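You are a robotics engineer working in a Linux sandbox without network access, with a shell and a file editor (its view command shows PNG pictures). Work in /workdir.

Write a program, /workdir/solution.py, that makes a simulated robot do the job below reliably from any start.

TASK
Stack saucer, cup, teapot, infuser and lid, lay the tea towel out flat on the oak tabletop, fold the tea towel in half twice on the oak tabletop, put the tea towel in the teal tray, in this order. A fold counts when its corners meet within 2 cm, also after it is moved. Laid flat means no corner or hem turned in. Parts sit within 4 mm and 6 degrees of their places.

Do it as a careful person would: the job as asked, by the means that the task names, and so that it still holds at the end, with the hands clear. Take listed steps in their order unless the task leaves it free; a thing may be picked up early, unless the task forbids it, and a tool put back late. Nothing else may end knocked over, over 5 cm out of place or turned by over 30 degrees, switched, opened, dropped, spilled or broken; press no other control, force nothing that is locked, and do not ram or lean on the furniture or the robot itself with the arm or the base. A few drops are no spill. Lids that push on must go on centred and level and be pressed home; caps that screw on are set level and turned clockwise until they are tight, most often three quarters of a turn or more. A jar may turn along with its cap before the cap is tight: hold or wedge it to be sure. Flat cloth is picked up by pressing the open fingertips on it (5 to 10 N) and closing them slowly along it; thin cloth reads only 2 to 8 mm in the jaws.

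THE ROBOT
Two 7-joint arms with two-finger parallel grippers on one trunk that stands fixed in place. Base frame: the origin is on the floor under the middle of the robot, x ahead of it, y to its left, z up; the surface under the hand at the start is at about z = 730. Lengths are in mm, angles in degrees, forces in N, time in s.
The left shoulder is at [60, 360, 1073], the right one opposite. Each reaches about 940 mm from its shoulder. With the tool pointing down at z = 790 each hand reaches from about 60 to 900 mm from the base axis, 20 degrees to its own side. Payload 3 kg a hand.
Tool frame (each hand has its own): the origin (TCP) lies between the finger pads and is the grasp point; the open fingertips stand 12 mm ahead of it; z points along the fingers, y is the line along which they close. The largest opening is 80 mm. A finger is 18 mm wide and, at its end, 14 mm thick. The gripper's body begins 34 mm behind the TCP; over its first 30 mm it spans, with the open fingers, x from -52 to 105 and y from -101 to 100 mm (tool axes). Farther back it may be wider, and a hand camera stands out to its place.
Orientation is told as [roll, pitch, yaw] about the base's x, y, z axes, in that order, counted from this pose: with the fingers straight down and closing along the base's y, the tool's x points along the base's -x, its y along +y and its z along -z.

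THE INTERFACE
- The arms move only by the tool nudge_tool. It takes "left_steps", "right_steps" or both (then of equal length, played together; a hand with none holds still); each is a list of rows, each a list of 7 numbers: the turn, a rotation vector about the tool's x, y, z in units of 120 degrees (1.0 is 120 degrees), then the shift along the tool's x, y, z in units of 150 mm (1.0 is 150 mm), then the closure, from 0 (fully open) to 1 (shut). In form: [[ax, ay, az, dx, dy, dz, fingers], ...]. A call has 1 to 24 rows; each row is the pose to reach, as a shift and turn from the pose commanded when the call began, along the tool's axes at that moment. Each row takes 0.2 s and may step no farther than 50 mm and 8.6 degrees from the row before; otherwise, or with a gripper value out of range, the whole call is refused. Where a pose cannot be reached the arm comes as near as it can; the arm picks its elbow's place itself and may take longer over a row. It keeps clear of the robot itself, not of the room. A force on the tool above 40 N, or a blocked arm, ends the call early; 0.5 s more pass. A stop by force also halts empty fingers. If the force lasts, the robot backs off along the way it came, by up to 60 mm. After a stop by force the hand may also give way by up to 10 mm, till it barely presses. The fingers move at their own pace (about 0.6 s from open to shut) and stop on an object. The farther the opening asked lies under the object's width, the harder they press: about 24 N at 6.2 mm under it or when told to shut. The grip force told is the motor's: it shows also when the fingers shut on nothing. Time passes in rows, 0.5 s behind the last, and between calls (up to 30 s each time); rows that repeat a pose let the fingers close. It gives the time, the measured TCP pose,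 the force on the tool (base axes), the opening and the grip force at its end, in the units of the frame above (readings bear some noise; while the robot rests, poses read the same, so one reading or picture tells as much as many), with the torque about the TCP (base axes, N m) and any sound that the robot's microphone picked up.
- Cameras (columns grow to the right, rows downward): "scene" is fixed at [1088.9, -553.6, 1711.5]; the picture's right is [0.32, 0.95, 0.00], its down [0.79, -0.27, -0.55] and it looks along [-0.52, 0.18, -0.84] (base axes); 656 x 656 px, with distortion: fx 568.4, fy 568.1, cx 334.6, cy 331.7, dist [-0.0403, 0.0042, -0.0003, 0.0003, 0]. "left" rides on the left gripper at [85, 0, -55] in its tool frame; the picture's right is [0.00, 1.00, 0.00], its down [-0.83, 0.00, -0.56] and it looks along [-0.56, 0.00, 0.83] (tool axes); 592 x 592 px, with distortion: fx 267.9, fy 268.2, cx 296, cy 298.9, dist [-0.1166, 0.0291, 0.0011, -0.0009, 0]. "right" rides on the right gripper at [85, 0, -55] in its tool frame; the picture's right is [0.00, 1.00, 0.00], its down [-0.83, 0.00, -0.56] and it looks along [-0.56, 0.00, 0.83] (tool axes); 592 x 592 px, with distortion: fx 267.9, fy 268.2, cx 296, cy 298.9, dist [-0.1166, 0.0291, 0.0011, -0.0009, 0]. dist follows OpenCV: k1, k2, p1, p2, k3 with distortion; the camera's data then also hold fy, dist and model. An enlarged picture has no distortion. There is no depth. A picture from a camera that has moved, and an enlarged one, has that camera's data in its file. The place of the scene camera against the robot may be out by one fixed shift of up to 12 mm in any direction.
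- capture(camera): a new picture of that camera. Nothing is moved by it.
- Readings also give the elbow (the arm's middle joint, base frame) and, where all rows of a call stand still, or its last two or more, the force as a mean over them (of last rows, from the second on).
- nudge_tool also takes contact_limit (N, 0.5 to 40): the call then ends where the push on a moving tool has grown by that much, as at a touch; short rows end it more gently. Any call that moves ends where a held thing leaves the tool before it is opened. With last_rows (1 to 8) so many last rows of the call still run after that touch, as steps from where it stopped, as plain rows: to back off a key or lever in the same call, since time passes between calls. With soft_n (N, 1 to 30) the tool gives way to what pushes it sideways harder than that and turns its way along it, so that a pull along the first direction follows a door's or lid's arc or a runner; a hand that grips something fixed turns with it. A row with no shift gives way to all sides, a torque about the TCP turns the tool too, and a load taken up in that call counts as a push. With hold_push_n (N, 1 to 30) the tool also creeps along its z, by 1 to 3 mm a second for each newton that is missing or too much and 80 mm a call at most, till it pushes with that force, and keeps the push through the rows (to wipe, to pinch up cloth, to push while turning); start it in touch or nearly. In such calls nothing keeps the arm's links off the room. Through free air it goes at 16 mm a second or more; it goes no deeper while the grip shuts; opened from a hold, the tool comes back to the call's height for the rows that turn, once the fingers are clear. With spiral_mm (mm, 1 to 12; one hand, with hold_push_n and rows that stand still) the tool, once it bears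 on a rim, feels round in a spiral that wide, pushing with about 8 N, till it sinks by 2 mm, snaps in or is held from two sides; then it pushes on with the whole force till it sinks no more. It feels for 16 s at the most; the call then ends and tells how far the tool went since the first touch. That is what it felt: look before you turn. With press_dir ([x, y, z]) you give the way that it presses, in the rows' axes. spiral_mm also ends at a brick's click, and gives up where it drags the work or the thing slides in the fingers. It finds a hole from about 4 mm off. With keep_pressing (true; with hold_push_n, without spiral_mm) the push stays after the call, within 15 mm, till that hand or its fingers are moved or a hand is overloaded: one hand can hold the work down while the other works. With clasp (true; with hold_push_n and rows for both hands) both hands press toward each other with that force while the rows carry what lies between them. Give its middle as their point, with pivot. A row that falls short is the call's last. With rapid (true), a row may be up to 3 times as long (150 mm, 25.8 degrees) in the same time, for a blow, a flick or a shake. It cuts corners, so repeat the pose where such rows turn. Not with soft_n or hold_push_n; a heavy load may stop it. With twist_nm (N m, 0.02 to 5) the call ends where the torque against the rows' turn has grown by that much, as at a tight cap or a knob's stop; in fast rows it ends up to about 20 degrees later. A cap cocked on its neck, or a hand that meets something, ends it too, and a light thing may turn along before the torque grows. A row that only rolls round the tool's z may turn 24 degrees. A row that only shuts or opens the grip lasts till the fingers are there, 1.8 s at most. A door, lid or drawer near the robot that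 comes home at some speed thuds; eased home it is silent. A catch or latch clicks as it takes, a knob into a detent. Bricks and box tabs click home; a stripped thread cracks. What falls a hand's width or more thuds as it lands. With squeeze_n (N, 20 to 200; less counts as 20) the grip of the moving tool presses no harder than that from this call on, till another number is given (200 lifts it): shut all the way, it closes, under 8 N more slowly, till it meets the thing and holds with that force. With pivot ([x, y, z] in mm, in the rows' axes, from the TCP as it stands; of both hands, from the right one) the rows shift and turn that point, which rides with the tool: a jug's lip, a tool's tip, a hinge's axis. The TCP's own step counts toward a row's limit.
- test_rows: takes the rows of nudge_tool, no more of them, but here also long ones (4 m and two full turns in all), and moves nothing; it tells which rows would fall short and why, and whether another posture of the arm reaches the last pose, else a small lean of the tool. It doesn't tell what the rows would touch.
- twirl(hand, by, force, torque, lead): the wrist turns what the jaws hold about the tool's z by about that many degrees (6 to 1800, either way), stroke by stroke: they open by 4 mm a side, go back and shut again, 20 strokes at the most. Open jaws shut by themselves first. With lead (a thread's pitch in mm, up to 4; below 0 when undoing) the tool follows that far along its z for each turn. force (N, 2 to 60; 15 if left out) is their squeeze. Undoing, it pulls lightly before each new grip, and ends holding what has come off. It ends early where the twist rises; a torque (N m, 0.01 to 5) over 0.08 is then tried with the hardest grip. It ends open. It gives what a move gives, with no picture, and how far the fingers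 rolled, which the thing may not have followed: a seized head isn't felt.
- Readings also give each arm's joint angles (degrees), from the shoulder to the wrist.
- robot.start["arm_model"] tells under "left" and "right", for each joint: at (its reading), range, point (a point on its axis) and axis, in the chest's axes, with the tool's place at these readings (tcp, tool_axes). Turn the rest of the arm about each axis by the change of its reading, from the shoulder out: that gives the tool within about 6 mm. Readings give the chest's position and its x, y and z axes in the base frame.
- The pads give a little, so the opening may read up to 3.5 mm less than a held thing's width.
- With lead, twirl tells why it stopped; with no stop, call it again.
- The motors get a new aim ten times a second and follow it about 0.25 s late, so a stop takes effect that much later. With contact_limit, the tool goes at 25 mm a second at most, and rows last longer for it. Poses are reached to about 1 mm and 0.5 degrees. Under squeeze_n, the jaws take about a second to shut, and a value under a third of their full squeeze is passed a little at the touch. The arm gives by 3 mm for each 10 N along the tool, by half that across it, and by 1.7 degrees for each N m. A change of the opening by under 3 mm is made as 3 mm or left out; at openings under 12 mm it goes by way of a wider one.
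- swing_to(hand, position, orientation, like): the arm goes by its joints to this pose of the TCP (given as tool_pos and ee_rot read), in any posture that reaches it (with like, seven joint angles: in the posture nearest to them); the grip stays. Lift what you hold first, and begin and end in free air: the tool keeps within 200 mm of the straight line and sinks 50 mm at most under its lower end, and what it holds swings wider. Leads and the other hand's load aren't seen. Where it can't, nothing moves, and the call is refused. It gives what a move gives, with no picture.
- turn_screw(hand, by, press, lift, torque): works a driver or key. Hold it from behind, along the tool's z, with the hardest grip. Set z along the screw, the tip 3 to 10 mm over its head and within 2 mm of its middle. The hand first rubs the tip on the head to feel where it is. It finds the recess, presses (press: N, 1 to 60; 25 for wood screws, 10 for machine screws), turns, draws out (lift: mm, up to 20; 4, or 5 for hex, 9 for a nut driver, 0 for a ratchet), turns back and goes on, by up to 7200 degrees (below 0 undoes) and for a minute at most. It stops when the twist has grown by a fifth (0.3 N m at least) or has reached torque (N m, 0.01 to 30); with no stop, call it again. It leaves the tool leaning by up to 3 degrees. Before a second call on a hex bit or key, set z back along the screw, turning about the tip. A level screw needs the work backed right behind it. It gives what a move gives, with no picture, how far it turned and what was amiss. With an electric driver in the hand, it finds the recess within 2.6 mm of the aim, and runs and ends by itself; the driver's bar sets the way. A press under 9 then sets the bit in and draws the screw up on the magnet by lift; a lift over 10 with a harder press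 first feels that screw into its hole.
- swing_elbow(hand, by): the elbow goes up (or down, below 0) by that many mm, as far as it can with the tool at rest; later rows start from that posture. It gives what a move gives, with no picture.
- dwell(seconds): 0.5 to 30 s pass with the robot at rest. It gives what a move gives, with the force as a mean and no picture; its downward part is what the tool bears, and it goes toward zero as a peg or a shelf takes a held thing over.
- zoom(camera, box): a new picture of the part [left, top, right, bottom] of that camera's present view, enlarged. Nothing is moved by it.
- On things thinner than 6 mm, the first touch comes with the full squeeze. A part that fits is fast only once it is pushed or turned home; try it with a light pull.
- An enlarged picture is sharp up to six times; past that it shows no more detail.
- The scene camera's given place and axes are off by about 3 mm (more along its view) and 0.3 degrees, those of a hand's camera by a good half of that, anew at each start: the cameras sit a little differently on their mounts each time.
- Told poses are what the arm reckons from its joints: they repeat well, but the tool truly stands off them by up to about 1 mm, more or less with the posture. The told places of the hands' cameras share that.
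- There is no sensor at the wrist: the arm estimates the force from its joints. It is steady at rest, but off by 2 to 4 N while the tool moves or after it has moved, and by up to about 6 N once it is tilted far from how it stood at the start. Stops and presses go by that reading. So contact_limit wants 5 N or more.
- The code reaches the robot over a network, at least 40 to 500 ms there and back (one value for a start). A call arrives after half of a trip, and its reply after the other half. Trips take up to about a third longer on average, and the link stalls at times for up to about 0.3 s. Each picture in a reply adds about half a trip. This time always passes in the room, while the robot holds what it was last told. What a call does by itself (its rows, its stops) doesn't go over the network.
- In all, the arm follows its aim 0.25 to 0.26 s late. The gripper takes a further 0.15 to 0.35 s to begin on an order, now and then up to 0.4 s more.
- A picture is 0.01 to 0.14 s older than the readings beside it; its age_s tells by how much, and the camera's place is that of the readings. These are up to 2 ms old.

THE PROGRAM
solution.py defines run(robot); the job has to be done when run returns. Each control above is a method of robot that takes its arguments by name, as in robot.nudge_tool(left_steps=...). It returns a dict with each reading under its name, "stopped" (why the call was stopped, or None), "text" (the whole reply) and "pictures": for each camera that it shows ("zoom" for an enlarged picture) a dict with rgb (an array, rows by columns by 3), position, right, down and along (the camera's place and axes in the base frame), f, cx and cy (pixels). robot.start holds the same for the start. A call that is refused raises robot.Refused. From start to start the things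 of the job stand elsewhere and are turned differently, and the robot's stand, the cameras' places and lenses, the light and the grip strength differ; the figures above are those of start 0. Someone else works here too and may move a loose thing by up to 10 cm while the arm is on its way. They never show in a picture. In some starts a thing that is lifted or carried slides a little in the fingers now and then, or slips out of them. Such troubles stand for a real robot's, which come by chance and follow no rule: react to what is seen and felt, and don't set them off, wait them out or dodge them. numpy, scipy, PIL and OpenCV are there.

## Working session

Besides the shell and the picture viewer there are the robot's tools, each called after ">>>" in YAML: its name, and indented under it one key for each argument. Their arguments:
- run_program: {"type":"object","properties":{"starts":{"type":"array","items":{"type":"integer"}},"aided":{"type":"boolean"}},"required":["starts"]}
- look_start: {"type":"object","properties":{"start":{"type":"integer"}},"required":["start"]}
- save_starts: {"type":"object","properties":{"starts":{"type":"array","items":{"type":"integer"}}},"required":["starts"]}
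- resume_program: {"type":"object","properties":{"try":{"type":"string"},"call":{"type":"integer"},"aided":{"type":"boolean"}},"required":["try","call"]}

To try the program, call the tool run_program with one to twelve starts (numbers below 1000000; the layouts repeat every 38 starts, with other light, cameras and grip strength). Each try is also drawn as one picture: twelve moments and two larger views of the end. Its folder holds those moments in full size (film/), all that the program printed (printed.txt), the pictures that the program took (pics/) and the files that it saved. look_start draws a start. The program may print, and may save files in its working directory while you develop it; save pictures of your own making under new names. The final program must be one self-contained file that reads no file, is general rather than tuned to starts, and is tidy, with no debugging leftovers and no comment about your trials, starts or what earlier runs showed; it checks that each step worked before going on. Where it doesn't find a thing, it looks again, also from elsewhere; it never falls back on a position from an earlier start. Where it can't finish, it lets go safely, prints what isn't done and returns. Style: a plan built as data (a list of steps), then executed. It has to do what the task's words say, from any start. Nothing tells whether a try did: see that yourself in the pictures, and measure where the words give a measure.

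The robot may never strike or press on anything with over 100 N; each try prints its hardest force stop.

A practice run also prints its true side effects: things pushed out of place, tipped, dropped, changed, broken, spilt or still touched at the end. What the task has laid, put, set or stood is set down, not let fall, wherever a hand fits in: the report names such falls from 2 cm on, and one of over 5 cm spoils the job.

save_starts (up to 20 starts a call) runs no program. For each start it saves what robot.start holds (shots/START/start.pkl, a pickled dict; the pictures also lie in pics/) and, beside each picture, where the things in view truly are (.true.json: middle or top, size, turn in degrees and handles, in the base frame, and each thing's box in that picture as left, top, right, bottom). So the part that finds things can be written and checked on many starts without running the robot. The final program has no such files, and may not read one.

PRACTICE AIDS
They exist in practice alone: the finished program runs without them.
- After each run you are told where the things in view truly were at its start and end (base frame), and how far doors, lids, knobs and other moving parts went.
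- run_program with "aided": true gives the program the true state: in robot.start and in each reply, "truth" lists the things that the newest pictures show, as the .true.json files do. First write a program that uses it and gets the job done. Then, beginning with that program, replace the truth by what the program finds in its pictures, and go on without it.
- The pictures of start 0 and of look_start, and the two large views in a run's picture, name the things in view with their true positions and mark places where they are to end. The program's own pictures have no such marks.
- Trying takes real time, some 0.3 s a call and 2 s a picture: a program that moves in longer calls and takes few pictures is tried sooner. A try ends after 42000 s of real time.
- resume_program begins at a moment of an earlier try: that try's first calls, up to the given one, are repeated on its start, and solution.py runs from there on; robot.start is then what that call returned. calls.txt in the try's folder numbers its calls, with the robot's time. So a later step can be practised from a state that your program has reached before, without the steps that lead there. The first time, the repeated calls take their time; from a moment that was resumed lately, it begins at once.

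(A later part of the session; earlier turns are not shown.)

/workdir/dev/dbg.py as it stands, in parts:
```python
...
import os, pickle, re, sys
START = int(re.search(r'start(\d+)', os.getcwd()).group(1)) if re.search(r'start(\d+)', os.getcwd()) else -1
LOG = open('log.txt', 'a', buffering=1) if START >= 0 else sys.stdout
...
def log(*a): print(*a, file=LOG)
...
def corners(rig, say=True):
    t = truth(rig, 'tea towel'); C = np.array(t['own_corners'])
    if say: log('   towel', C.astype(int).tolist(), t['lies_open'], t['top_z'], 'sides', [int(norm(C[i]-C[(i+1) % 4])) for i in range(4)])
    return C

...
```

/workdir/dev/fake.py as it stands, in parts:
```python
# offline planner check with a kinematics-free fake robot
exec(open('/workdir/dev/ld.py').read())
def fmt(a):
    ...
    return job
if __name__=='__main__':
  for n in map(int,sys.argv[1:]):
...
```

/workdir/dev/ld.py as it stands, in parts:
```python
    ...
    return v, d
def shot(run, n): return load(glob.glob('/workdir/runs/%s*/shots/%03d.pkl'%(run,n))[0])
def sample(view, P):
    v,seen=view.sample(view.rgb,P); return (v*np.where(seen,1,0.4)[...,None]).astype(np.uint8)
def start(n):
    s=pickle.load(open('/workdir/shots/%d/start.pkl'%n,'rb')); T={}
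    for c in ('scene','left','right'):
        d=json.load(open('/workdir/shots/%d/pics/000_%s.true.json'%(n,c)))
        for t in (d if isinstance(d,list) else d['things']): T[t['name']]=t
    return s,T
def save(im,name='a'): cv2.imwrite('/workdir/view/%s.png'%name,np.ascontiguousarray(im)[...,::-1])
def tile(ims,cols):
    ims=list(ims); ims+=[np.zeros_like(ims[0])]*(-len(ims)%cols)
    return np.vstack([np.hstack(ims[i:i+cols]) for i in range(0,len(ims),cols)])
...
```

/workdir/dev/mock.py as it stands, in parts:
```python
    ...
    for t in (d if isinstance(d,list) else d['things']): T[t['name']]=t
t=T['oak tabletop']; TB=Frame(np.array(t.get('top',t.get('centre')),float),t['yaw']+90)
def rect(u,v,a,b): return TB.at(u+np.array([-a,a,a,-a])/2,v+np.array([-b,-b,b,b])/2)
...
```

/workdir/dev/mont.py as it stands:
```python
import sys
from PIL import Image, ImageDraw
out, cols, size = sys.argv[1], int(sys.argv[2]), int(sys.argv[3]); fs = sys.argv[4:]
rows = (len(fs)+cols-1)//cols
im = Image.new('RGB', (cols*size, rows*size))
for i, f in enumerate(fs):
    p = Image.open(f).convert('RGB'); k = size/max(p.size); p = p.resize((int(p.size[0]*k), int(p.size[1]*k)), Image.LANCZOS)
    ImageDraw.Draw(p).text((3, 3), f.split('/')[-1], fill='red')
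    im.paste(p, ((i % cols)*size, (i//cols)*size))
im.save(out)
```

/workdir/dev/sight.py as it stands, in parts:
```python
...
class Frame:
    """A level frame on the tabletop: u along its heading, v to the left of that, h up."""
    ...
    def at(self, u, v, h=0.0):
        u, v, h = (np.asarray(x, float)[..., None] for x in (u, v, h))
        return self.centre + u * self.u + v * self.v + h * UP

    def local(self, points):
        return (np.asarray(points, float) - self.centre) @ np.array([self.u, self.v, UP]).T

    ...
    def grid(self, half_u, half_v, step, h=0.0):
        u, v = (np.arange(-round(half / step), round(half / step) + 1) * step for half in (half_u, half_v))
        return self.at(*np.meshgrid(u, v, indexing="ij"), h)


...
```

```bash
cd /workdir && grep -a '   > ' runs/037_start9/log.txt | grep -av 'choose\|convey\|> towel' | head -22 | cut -c1-250
```

```text
   > survey frame[682.0, 44.0] 45.1 frame[826.4, -235.7] 45.9 frame[434.1, 187.9] 45.1 -24.00
   > TRUE[[-98,30,6],[-134,-44,5],[-36,-61,31],[34,73,1]] 0.24 outline(24% sure 1.00)
   > pinch ([68.5, 68.3, 14.0]) TRUE[[-98,30,6],[-134,-44,5],[-27,-61,29],[40,63,1]] 0.24
   > tips outline(32% sure 0.92) ((-14.79 [-127.3, -30.0, 2.0] 101.56) (8.54 [-93.1, -67.8, 2.0] 115.01) (10200.71 [77.6, 38.0, 2.0] 128.84)) TRUE[[0,35,1],[-127,-28,1],[201,106,111],[116,78,179]] 0.22
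   > pinch ([-100.4, -44.2, 14.0]) TRUE[[1,35,1],[-120,-19,1],[201,106,112],[116,78,179]] 0.21
   > stretch 416.35 TRUE[[-393,-195,81],[-469,-243,231],[-281,38,102],[-289,113,196]] 0.19
   > tips outline(31% sure 0.92) ((-25.47 [-34.9, -49.3, 2.0] 89.35) (89.47 [-217.9, -28.5, 2.0] 92.11) (10299.19 [-284.9, -258.4, 2.0] 29.47)) TRUE[[-257,-135,50],[-329,-160,231],[-220,-27,1],[-103,-23,1]] 0.27
   > pinch ([-65.4, -45.2, 14.0]) TRUE[[-391,-191,41],[-328,-161,228],[-187,30,1],[-93,-26,1]] 0.31
   > stretch 436.37 TRUE[[-515,-309,49],[-477,-252,229],[-580,-376,-90],[-587,-517,-70]] 0.27
   > tips outline(39% sure 0.91) ((-30.19 [-68.6, -8.9, 2.0] 134.04) (-29.89 [-34.2, -43.7, 2.0] 88.13) (68.12 [-234.2, 18.1, 2.0] 91.72)) TRUE[[-383,-188,39],[-326,-162,223],[-235,21,3],[-67,-31,1]] 0.33
   > pinch ([-58.7, -43.7, 14.0]) TRUE[[-379,-194,37],[-326,-161,225],[-238,25,1],[-67,-45,1]] 0.32
   > stretch 424.39 TRUE[[-384,-179,88],[-462,-247,216],[-316,38,75],[-241,92,214]] 0.21
   > tips outline(36% sure 0.92) ((-9.16 [-130.6, 4.2, 2.0] 77.54) (30.75 [-92.4, 16.0, 2.0] 0.62) (56.48 [-79.9, 69.1, 2.0] 137.20)) TRUE[[13,23,1],[-88,5,1],[146,48,48],[130,62,210]] 0.25
   > pinch ([-106.1, 21.7, 14.0]) TRUE[[9,25,1],[-80,11,1],[151,56,46],[131,61,209]] 0.22
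   > stretch 397.11 TRUE[[-374,-182,101],[-416,-267,216],[-304,3,77],[-250,74,214]] 0.19
   > tips outline(26% sure 0.68) ((33.77 [-176.9, 9.2, 2.0] 86.56) (120.63 [-188.4, -102.2, 2.0] 79.23)) TRUE[[-303,-128,82],[-290,-203,209],[-181,-96,1],[-180,-3,1]] 0.23
   > pinch ([-207.7, 5.9, 14.0]) TRUE[[-291,-132,81],[-290,-203,209],[-183,-102,1],[-195,-5,1]] 0.21
   > stretch 407.58 TRUE[[-372,-163,116],[-419,-274,218],[-293,-21,59],[-219,85,217]] 0.2
   > tips outline(39% sure 0.87) ((-8.87 [-129.5, 1.1, 2.0] 90.60) (53.05 [-84.4, 72.5, 2.0] 129.84)) TRUE[[45,49,1],[-100,23,1],[176,71,12],[154,58,207]] 0.26
   > pinch ([-108.7, 20.8, 14.0]) TRUE[[46,49,1],[-94,21,1],[179,80,13],[154,59,207]] 0.23
   > stretch 402.97 TRUE[[-369,-182,112],[-439,-278,199],[-305,-7,50],[-225,88,214]] 0.21
   > FAILED the towel's corners were not found
```

```bash
cd /workdir && for n in 1 3; do echo == $n; sed -n '9,60p' runs/037_start$n/log.txt | grep -av 'capture' | sed 's/ F\[[^]]*\]//g; s/ real=[0-9]*//' | cut -c1-260 | head -26; done
```

```text
== 1
   > survey frame[716.2, -48.8] -0.0 frame[644.4, -355.2] -1.5 frame[637.4, 225.0] 1.5 -52.00
#13 nudge_tool L[9] [689.5, 9.6, 1082.2] [0.2, 17.1, 60.0] w80.1/0 t=26.0 
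   > TRUE[[-100,0,1],[-116,-79,10],[-104,-41,60],[47,93,1]] 0.27 outline(25% sure 1.00)
#16 nudge_tool L[17] [615.4, -97.6, 803.6] [0.2, 0.1, -46.6] w39.9/0 t=30.7 
#17 nudge_tool L[2] [616.3, -97.4, 753.3] [0.2, 0.0, -46.5] w40.2/1 t=31.7 
#18 nudge_tool L[13] [617.2, -97.3, 754.4] [0.4, -0.5, -46.4] w13.5/32 t=35.4 
#19 nudge_tool L[1] [616.5, -97.0, 758.7] [0.3, -0.3, -46.4] w11.7/25 t=36.2 
   > pinch ([-100.3, -48.2, 14.0]) TRUE[[-111,-9,1],[-133,-54,6],[-101,-41,27],[47,93,1]] 0.28
   > choose lay out a corner 0.29 121.29 (((l [-82.0, -44.0, 481.0])) ((l [-451.0, 167.0, 160.0])))
#21 nudge_tool L[14] [637.3, -94.3, 1205.0] [-1.4, -6.8, -30.2] w10.5/21 t=39.9 
   > convey TRUE[[-107,-32,429],[-108,-61,440],[-83,-39,473],[-101,-44,212]] 0.1
#22 nudge_tool L[20] [265.3, 120.9, 887.8] [0.8, 2.9, -30.3] w10.5/21 t=44.5 
   > convey TRUE[[-484,187,117],[-483,157,126],[-454,176,157],[-504,186,-100]] 0.1
#24 nudge_tool R[19] [619.0, -26.0, 952.4] [-0.1, 17.0, 20.0] w80.1/0 t=49.5 
   > FAILED the towel was not seen
#26 nudge_tool L[18] [422.4, 6.5, 958.6] [-0.1, 0.5, -29.1] w10.5/21 t=51.9  left hand out of reach, approached as far as the arm can: row 7 (row 7: the arm would meet the other arm; short by 26.0 mm and 0.0 degrees)
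   > convey TRUE[[-326,72,186],[-325,42,196],[-297,62,227],[-352,72,-29]] 0.1
   > FAILED the hands did not get through with the towel
#27 nudge_tool L[1] [422.3, 6.5, 958.7] [-0.1, 0.5, -29.1] w50.4/0 t=53.1 
#28 nudge_tool L[3] [422.3, 6.1, 998.6] [-0.1, 0.5, -29.1] w50.4/0 t=55.8  left hand out of reach, approached as far as the arm can: row 2 (row 2: the arm would meet the other arm; short by 20.0 mm and 0.0 degrees)
#29 nudge_tool L[18] [283.5, 628.4, 1089.7] [0.0, 0.2, 50.3] w79.5/0 t=60.3 
#31 nudge_tool R[13] [670.3, 0.8, 1083.9] [0.0, 17.0, 120.0] w80.1/0 t=63.8 
#34 nudge_tool R[5] [584.9, -132.9, 1082.0] [0.0, 17.0, 99.9] w80.1/0 t=66.3 
#37 nudge_tool R[9] [562.5, 129.8, 1082.5] [0.2, 16.9, 120.0] w80.1/0 t=69.5 
#40 nudge_tool R[9] [753.0, -26.4, 1082.5] [0.0, 16.8, 159.9] w80.1/0 t=72.8 
   > FAILED the towel was not found
== 3
   > survey frame[612.0, -51.8] -0.5 frame[535.4, -345.6] -3.2 frame[539.2, 224.6] 0.1 -20.00
#13 nudge_tool L[9] [614.9, -28.3, 1082.9] [-0.1, 16.9, 19.8] w79.9/0 t=25.2 
   > TRUE[[-60,20,1],[-82,-67,12],[-73,1,40],[95,100,1]] 0.29 outline(28% sure 1.00)
#16 nudge_tool L[13] [541.7, -85.9, 804.2] [0.2, 0.1, -54.7] w40.3/0 t=29.4 
#17 nudge_tool L[2] [543.5, -86.8, 755.3] [0.1, -0.1, -54.5] w40.3/0 t=30.4 
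#18 nudge_tool L[13] [542.8, -86.1, 749.2] [0.1, -0.3, -54.6] w7.9/9 t=40.5 
#19 nudge_tool L[1] [541.8, -85.8, 753.6] [0.0, -0.1, -54.6] w2.9/23 t=42.0 
   > pinch ([-69.7, -34.4, 14.0]) TRUE[[-60,13,1],[-84,-66,11],[-74,-5,22],[95,100,1]] 0.29
   > choose lay out a corner 0.00 74.96 (((l [-237.0, -125.0, 481.0])) ((l [129.0, 90.0, 160.0])))
#21 nudge_tool L[21] [417.2, -154.1, 1206.9] [-0.4, 0.0, -126.0] w2.9/23 t=47.3 
#22 nudge_tool L[3] [374.6, -176.2, 1207.5] [-0.4, 0.0, -150.0] w2.9/23 t=48.5 
   > convey TRUE[[-231,-173,279],[-263,-110,454],[-283,-105,192],[-270,-185,100]] 0.13
#23 nudge_tool L[20] [742.5, 37.5, 886.1] [-0.2, -0.1, -149.9] w2.9/23 t=53.4 
   > convey TRUE[[49,1,36],[103,108,133],[-7,91,1],[-67,-96,1]] 0.27
#25 nudge_tool R[15] [513.8, -153.4, 952.2] [0.1, 17.1, -20.0] w79.9/0 t=57.6 
   > tips outline(20% sure 0.61) ((139.50 [-55.8, 18.0, 2.0] 61.02)) TRUE[[49,1,36],[103,107,133],[-7,91,1],[-67,-96,1]] 0.27
#27 test_rows   right hand would fall short: row 1, 2 (row 1: the arm would meet the other arm; short by 53.0 mm and 7.0 degrees; another posture of the arm reaches the last pose)
   > FAILED the hand does not get to the towel
#28 nudge_tool L[16] [561.5, -27.1, 977.9] [-0.8, -3.6, -146.4] w2.9/23 t=60.8  left hand out of reach, approached as far as the arm can: row 7 (row 7: the arm would meet the other arm; short by 8.0 mm and 0.0 degrees)
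   > convey TRUE[[-61,-8,44],[-80,39,227],[-17,89,1],[-71,-98,1]] 0.22
   > FAILED the hands did not get through with the towel
#29 nudge_tool L[1] [560.6, -27.4, 978.5] [-0.9, -3.6, -146.7] w49.7/0 t=62.4 
#30 nudge_tool L[3] [560.4, -27.7, 979.5] [-1.0, -3.6, -146.7] w49.7/0 t=63.4  left hand out of reach, approached as far as the arm can: row 1 (row 1: the arm would meet the other arm; short by 29.0 mm and 0.0 degrees)
#31 nudge_tool L[21] [372.4, 591.0, 1082.4] [-0.1, -3.2, 23.1] w79.6/0 t=68.3 
   > FAILED the way of the left hand was barred
```

```bash
cd /workdir && cat > dev/top.py <<'E'
# top-down ortho crops of logged shots with true corners: python dev/top.py RUN_startN out cols shot...  (or 'tips')
exec(open('/workdir/dev/ld.py').read())
import re
def top(run,n,half=260,px=1.0,at=None):
    v,d=shot(run,n); T=d['truth']; N=int(re.search(r'start(\d+)',glob.glob('/workdir/runs/%s*'%run)[0]).group(1)); t=start(N%38)[1]['oak tabletop']
    tb=Frame(np.array(t.get('top',t.get('centre')),float),t['yaw']+90); C=np.array(T['tea towel']['own_corners'])
    mid=v.origin+v.axes[2]*(730-v.origin[2])/v.axes[2][2] if at is None else tb.at(*at)
    low=C[C[:,2]<745]
    if at is None and len(low): mid=low.mean(0)
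    f=Frame(mid,tb.angle); P=f.grid(half,half,px,2.)[::-1,::-1]; im=np.ascontiguousarray(sample(v,P))
    for i,c in enumerate(C):
        g=v.origin+(c-v.origin)*(732-v.origin[2])/(c[2]-v.origin[2]); u,w,_=f.local(g); q=(int((half-w)/px),int((half-u)/px))
        if abs(q[0])<5000 and abs(q[1])<5000: cv2.circle(im,q,4,(255,0,0),1); cv2.putText(im,str(i),(q[0]+5,q[1]),0,0.45,(255,0,0),1)
    cv2.putText(im,'%d/%d'%(N,n),(3,14),0,0.5,(0,0,255),1); return im
def before(run,key):
    out=[];last=None
    for l in open(glob.glob('/workdir/runs/%s*/log.txt'%run)[0],errors='ignore'):
        m=re.match(r'#(\d+) (capture|zoom)',l)
        if m: last=int(m.group(1))
        if l.startswith('   > '+key): out.append(last)
    return out
if __name__=='__main__':
    key,cols,half,px,limit=sys.argv[1],int(sys.argv[2]),int(sys.argv[3]),float(sys.argv[4]),int(sys.argv[5]); ims=[]
    for run in sys.argv[6:]: ims+=[top(run+'/',n,half,px) if 0 else top(run,n,half,px) for n in before(run,key)[:limit]]
    save(tile(ims,cols))
E
sed -i "s#'/workdir/runs/%s\*/shots#'/workdir/runs/%s/shots#" dev/ld.py; sed -i "s#runs/%s\*#runs/%s#g" dev/top.py; python dev/top.py tips 6 150 1.2 6 037_start9 037_start26 037_start2 037_start4
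```

```text
(no output)
```

View /workdir/view/a.png

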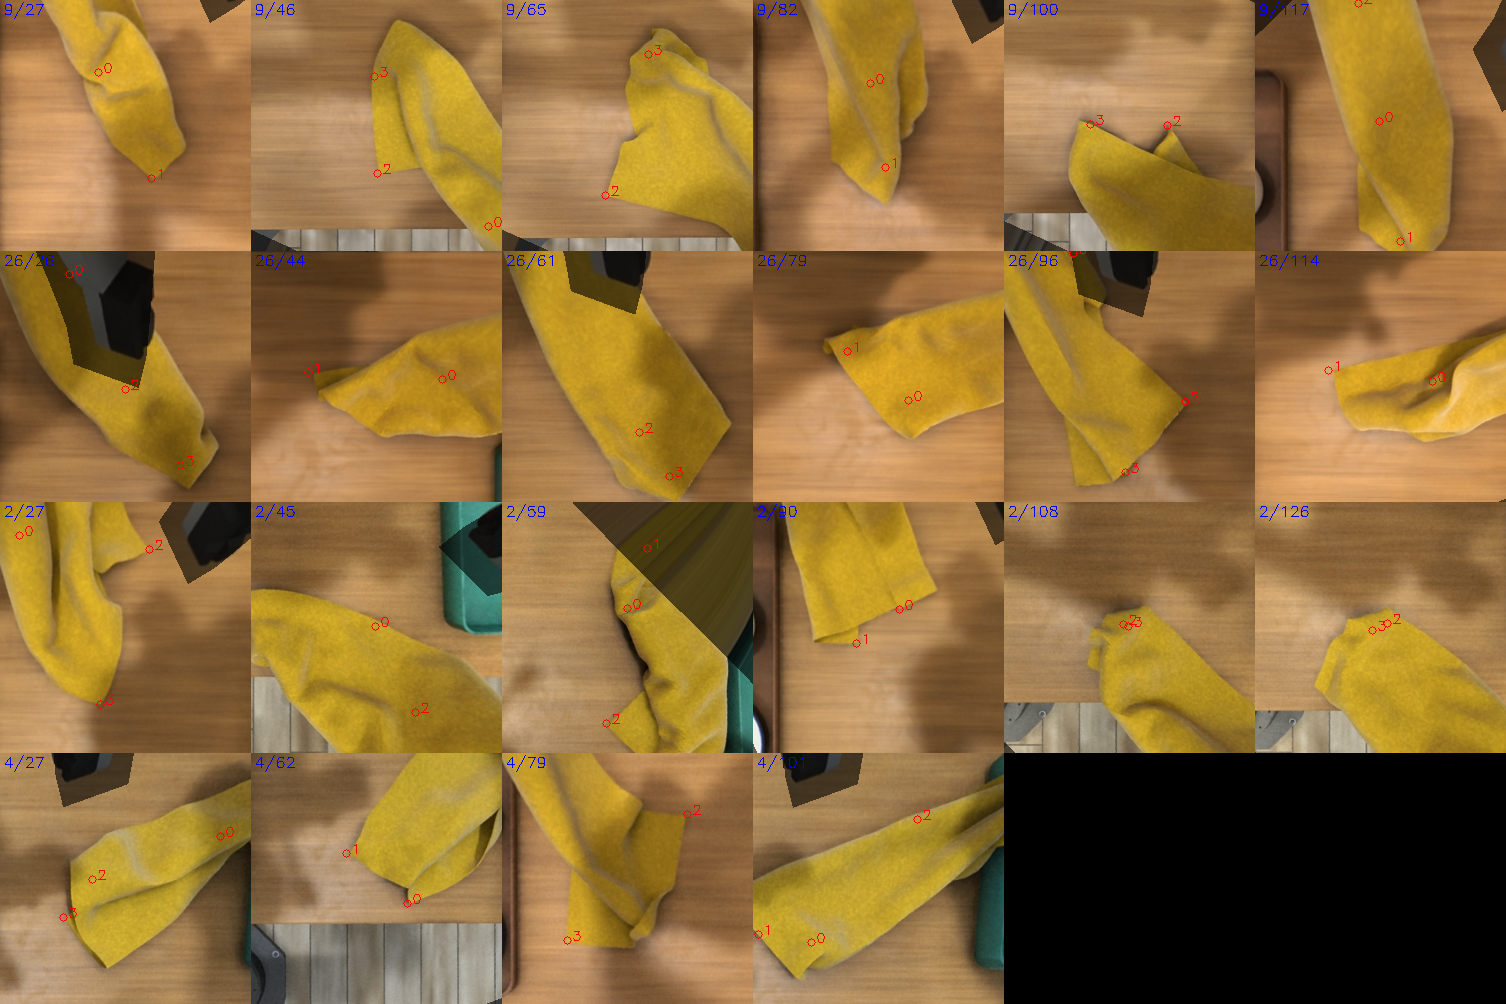

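```bash
cd /workdir && for n in 32 2 10; do echo == $n; grep -a -B1 '   > ' runs/037_start$n/log.txt | grep -a 'stretch\|convey\|> TRUE\|pinch\|FAILED\|capture' | sed 's/ real=.*//' | awk '/stretch 4[3-9]/{f=1} f' | head -12 | cut -c1-130; done; ls runs/037_start32/shots/*.png runs/037_start10/shots/*.png | xargs -n1 basename | tr '\n' ' '
```

```text
== 32
   > stretch 450.80 TRUE[[-77,-189,97],[-108,-330,228],[-120,-14,70],[-90,122,221]] 0.21
   > convey TRUE[[19,-181,10],[113,-317,21],[-40,5,1],[132,111,14]] 0.4
#66 capture right
   > pinch ([-30.3, 50.4, 16.4]) TRUE[[37,-132,8],[108,-191,1],[-45,57,1],[132,112,13]] 0.4
   > FAILED no way was found to spread the towel
   > FAILED the way of the right hand was barred
== 2
   > stretch 437.80 TRUE[[18,41,94],[173,55,221],[-136,65,62],[-283,51,227]] 0.21
   > convey TRUE[[27,-112,5],[169,-181,30],[-152,-84,1],[-275,-180,30]] 0.28
#59 capture left
   > pinch ([-21.0, -109.8, 14.0]) TRUE[[-37,-101,1],[8,-117,8],[-188,-72,1],[-283,-175,17]] 0.28
   > convey TRUE[[47,78,138],[58,91,357],[47,-78,178],[64,-138,379]] 0.21
   > stretch 290.49 TRUE[[45,64,148],[59,123,361],[50,-70,192],[63,-176,381]] 0.24
   > FAILED the hands did not have a short edge of the towel
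   > convey TRUE[[-15,-72,3],[-22,-119,6],[-125,51,4],[-140,-28,44]] 0.31
#78 capture left
   > TRUE[[-15,-72,3],[-22,-119,5],[-127,52,5],[-142,46,3]] 0.31 outline(34% sure 1.00)
   > pinch ([-212.9, 29.8, 14.0]) TRUE[[-15,-72,3],[-23,-118,5],[-130,53,12],[-154,69,1]] 0.3
   > convey TRUE[[-265,-34,165],[-219,23,109],[-291,-71,331],[-216,-68,402]] 0.11
== 10
   > stretch 437.63 TRUE[[-146,57,77],[-281,46,232],[61,61,137],[165,83,207]] 0.19
   > convey TRUE[[-142,-115,2],[-275,-175,22],[61,-31,1],[167,-140,3]] 0.36
#51 capture left
   > pinch ([-179.8, -55.8, 15.4]) TRUE[[-200,-82,1],[-282,-174,17],[-26,-43,1],[22,-161,1]] 0.37
   > convey TRUE[[23,57,303],[65,-106,381],[95,108,251],[44,70,102]] 0.19
   > stretch 206.63 TRUE[[-11,58,337],[66,-132,383],[100,126,251],[39,105,102]] 0.21
   > convey TRUE[[-369,59,-56],[-334,-131,4],[-201,92,18],[-79,93,2]] 0.37
#76 capture right
   > FAILED the towel was not found
#88 capture right
   > FAILED the towel was not found
#100 capture right
004.png 009.png 012.png 015.png 027.png 037.png 051.png 067.png 070.png 073.png 076.png 079.png 082.png 085.png 088.png 091.png 094.png 097.png 100.png 004.png 007.png 010.png 013.png 025.png 042.png 052.png 066.png 
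```

View /workdir/runs/037_start2/film.png

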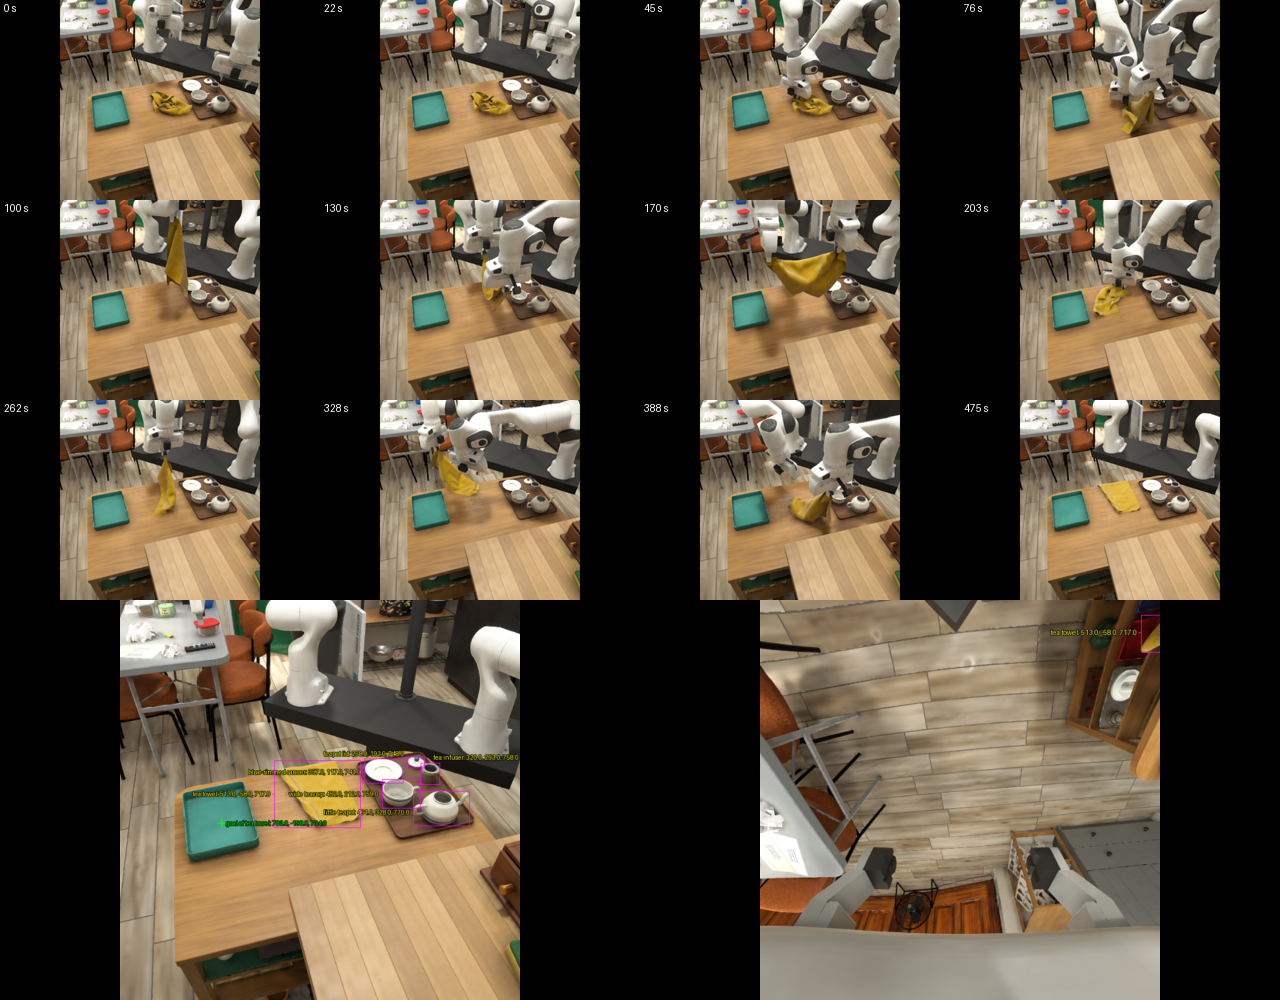

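```bash
cd /workdir && tail -22 runs/037_start2/log.txt | sed 's/ F\[[^]]*\]//g; s/ real=[0-9]*//' | grep -a '>\|capture' | cut -c1-170; python dev/mont.py view/a.png 4 400 runs/037_start32/shots/066.png runs/037_start10/shots/051.png runs/037_start2/shots/059.png runs/037_start2/shots/$(ls runs/037_start2/shots | grep png | tail -1) $(ls runs/037_start9/film/* | sed -n '3,6p')
```

```text
   > convey TRUE[[38,88,368],[52,-93,347],[63,93,84],[86,84,45]] 0.09
   > stretch 219.43 TRUE[[41,106,368],[56,-109,345],[46,97,125],[73,68,50]] 0.08
   > convey TRUE[[-352,101,2],[-337,-108,-28],[-51,81,3],[-7,92,21]] 0.56
#183 capture right 
   > TRUE[[-296,100,-102],[-292,-84,-109],[-53,80,3],[-9,92,21]] 0.47 outline(45% sure 1.00)
   > FAILED the towel did not spread
#186 capture right 
   > TRUE[[-296,100,-102],[-292,-84,-109],[-53,80,3],[-9,92,21]] 0.47 outline(45% sure 1.00)
   > FAILED the hand does not get to the towel
   > FAILED not flat
```

View /workdir/view/a.png

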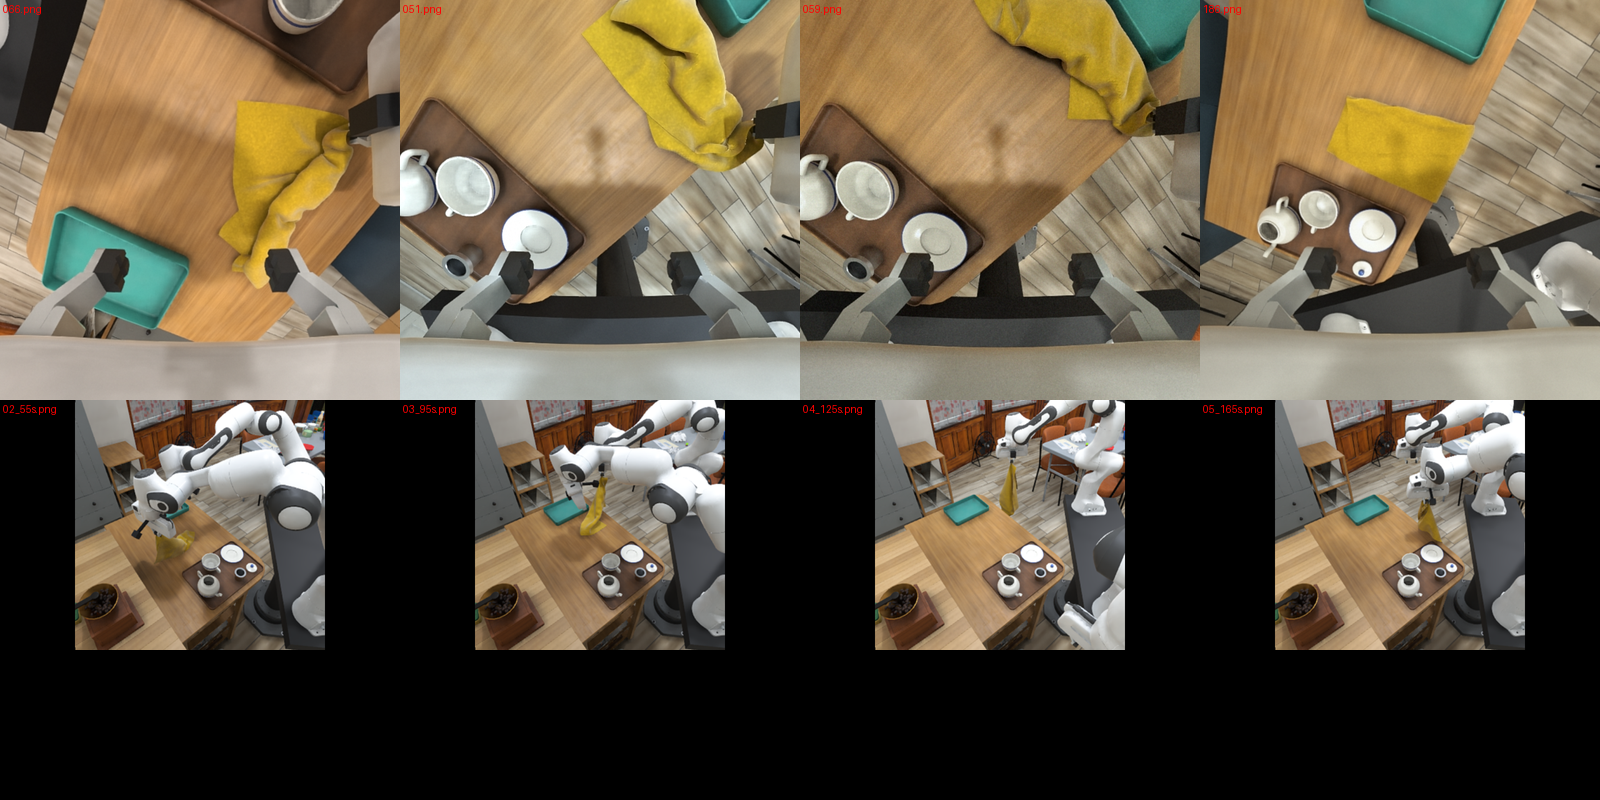

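```bash
cd /workdir && python - <<'E'
__name__='x'
exec(open('/workdir/dev/top.py').read())
ims=[]
for s in (0,4,32,1,3,26,7,2,10,9):
    run='037_start%d'%s; n=before(run,'TRUE')[0]; v,d=shot(run,n); t=start(s)[1]; tb=Frame(np.array(t['oak tabletop']['top'],float),t['oak tabletop']['yaw']+90)
    ims.append(top(run,n,140,0.9,tb.local(t['tea towel']['centre'])[:2]))
save(tile(ims,5))
E
```

```text
(no output)
```

View /workdir/view/a.png

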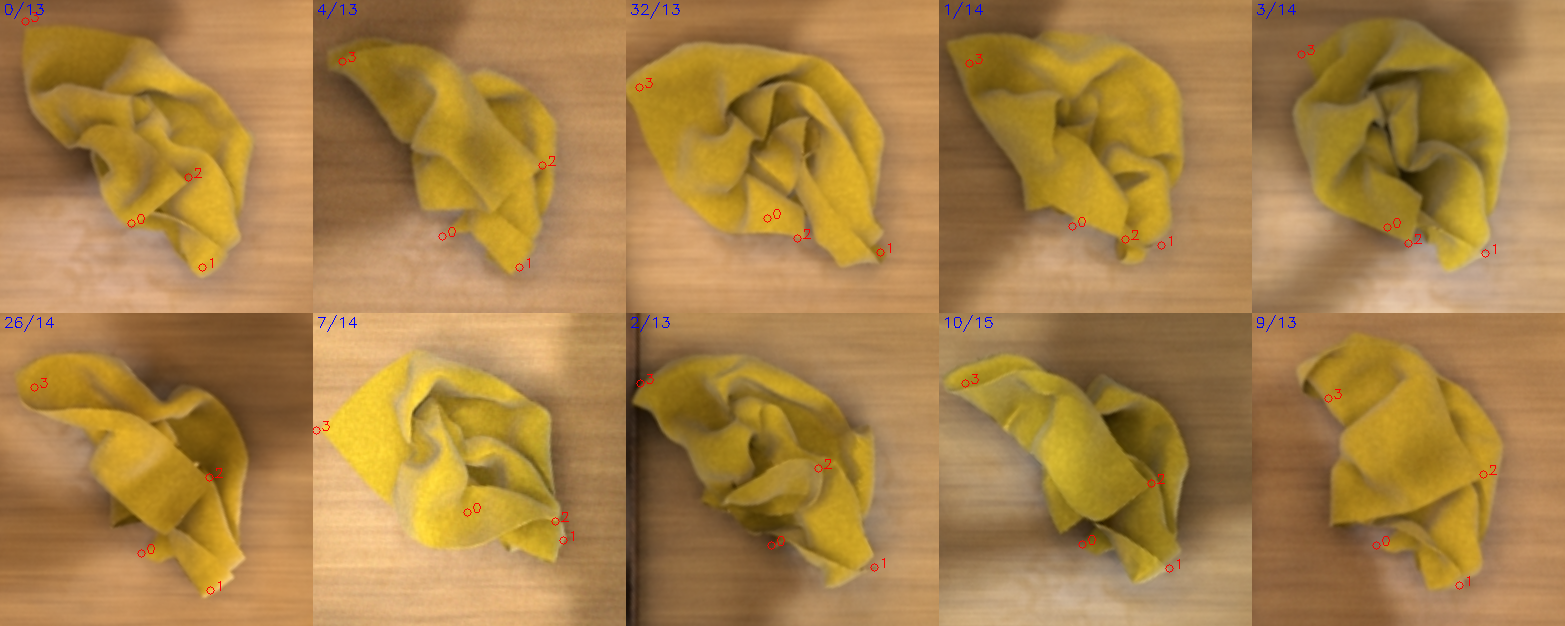

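```bash
cd /workdir && python - <<'E'
__name__='x'
exec(open('/workdir/dev/top.py').read())
ims=[top(r,n,95,0.4) for r,n in (('037_start9',46),('037_start26',96),('037_start2',90),('037_start26',61),('037_start4',79),('037_start9',100))]
save(tile(ims,3))
E
```

```text
(no output)
```

View /workdir/view/a.png

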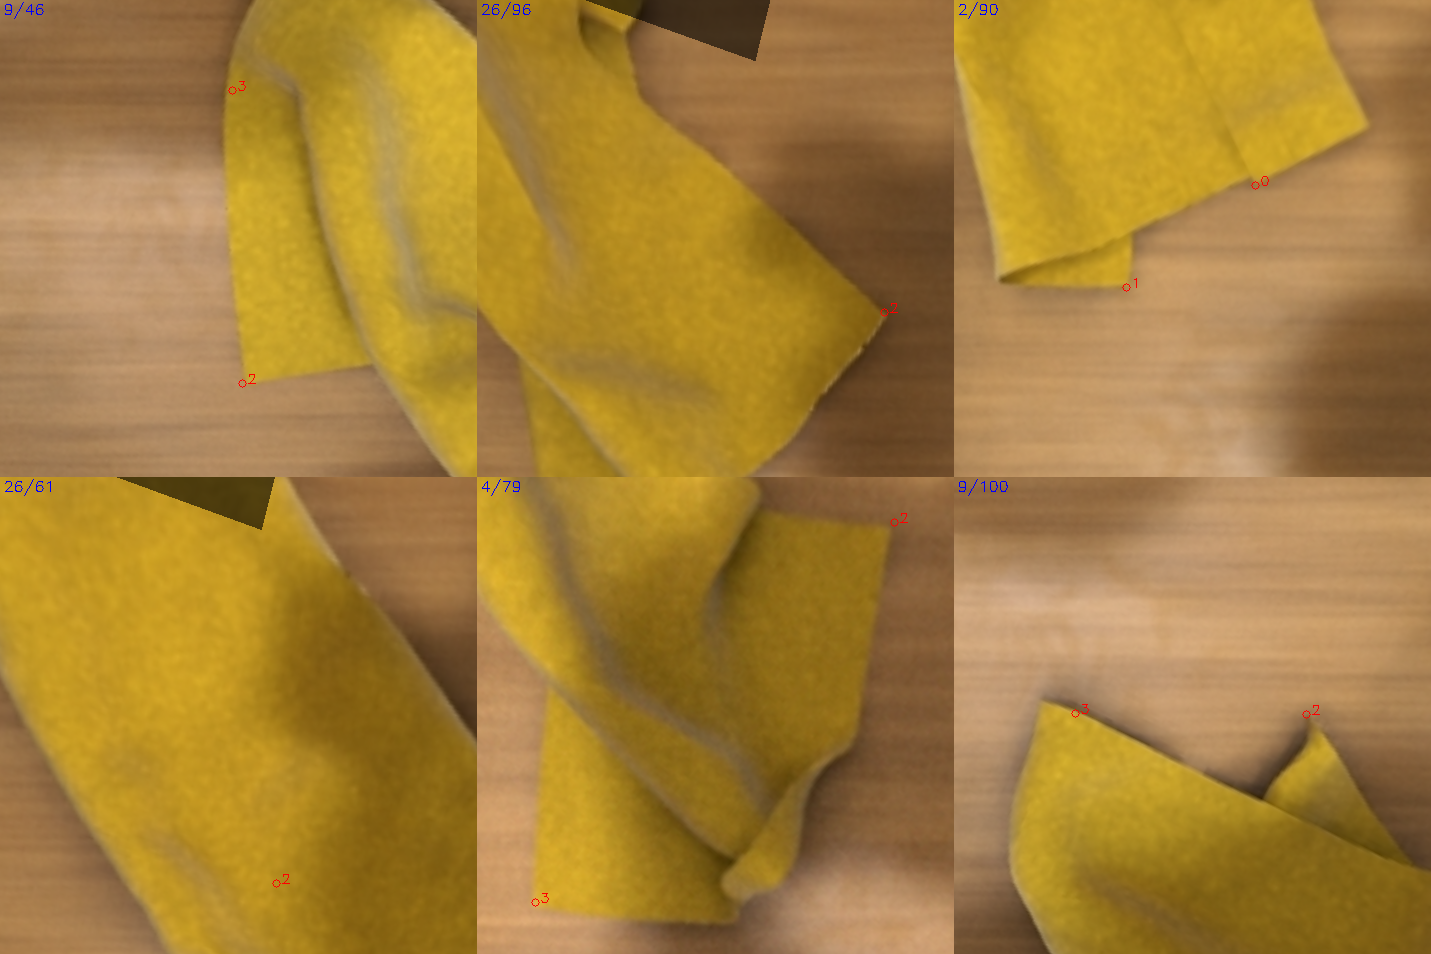

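```bash
cd /workdir && grep -a -B4 -A1 'passed its limit' runs/037_start26/log.txt | grep -av '> choose' | sed 's/ real=[0-9]*//' | cut -c1-250; grep -a -B3 'passed its limit' runs/037_start4/log.txt | cut -c1-200; for n in 0 4 32 1 3 26 7 2 10 9; do grep -a 'nudge' runs/037_start$n/log.txt | awk '{for(i=1;i<=NF;i++){if($i~/^real=/){split($i,a,"=");r+=a[2]}; if($i~/^t=/){split($i,b,"=");t=b[2]}}} END{printf "%d/%d ", r,t}'; done
```

```text
#156 capture right 
   > tips outline(46% sure 0.75) ((-8.71 [-136.4, -138.2, 2.0] 95.18) (52.49 [-158.0, 21.5, 2.0] 98.85)) TRUE[[-137,-137,11],[-141,-15,11],[147,69,1],[154,70,104]] 0.33
#158 nudge_tool R[9] [364.3, -158.4, 802.9] [-0.3, 10.8, 26.2] F[1.1, 0.9, -0.6] w40.0/0 t=370.2 
#159 nudge_tool R[2] [363.7, -159.2, 750.8] [-0.3, 10.8, 26.1] F[-0.1, 0.2, -1.5] w40.0/0 t=371.3 
#160 nudge_tool R[13] [364.8, -158.9, 745.7] [0.1, 10.5, 26.2] F[-0.22, -0.03, 3.34] w29.9/0 t=373.1 STOP stopped in row 6 (right hand): the force on the tool passed its limit at 54 N (the readings are from after the stop); the commanded pose is now 
#161 nudge_tool R[1] [364.8, -158.5, 752.8] [0.1, 10.4, 26.3] F[1.5, 2.1, -1.5] w1.4/42 t=374.9  stops so far: 1, the hardest at 54 N
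--
#169 nudge_tool R[13] [568.7, -217.8, 947.8] [-0.5, 17.4, -60.1] F[1.5, 1.7, -1.9] w80.0/0 t=393.0  stops so far: 1, the hardest at 54 N
#170 capture right 
   > tips outline(47% sure 0.83) ((200.11 [218.0, -57.0, 2.0] 108.38) (10204.52 [133.6, 63.3, 2.0] 122.32) (10209.83 [73.7, 94.1, 2.0] 139.63)) TRUE[[-69,117,2],[-161,-11,11],[221,-58,1],[193,15,36]] 0.52
#172 nudge_tool R[21] [692.8, -111.4, 1023.8] [3.6, -19.5, 92.0] F[2.3, 1.5, -2.8] w39.7/0 t=399.0  stops so far: 1, the hardest at 54 N
#173 nudge_tool R[7] [696.8, -104.0, 864.7] [0.0, -19.9, 100.4] F[1.8, 1.7, -3.2] w39.7/0 t=401.0 STOP stopped in row 6 (right hand): the force on the tool passed its limit at 237 N (the readings are from after the stop); the commanded pose is now th
   > FAILED the way of the right hand was barred
   > TRUE[[-84,-169,2],[-56,-302,5],[-132,-19,1],[-177,16,1]] 0.3 outline(29% sure 1.00)
#49 nudge_tool R[9] [398.8, -451.2, 802.5] [0.0, 0.3, 37.1] F[-1.7, -0.3, -1.8] w40.0/0 t=88.6 real=8 
#50 nudge_tool R[2] [398.2, -451.4, 751.3] [0.0, 0.3, 37.2] F[-1.3, -3.0, -1.0] w40.0/0 t=89.6 real=6 
#51 nudge_tool R[13] [398.2, -451.3, 744.9] [0.1, 0.2, 37.3] F[-1.38, -1.77, 6.77] w4.0/37 t=95.7 real=104 STOP stopped in row 13 (right hand): the force on the tool passed its limit at 47 N (the read
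1204/171 2229/239 1776/179 680/83 547/68 6121/726 707/110 3850/474 1347/163 6451/710 
```

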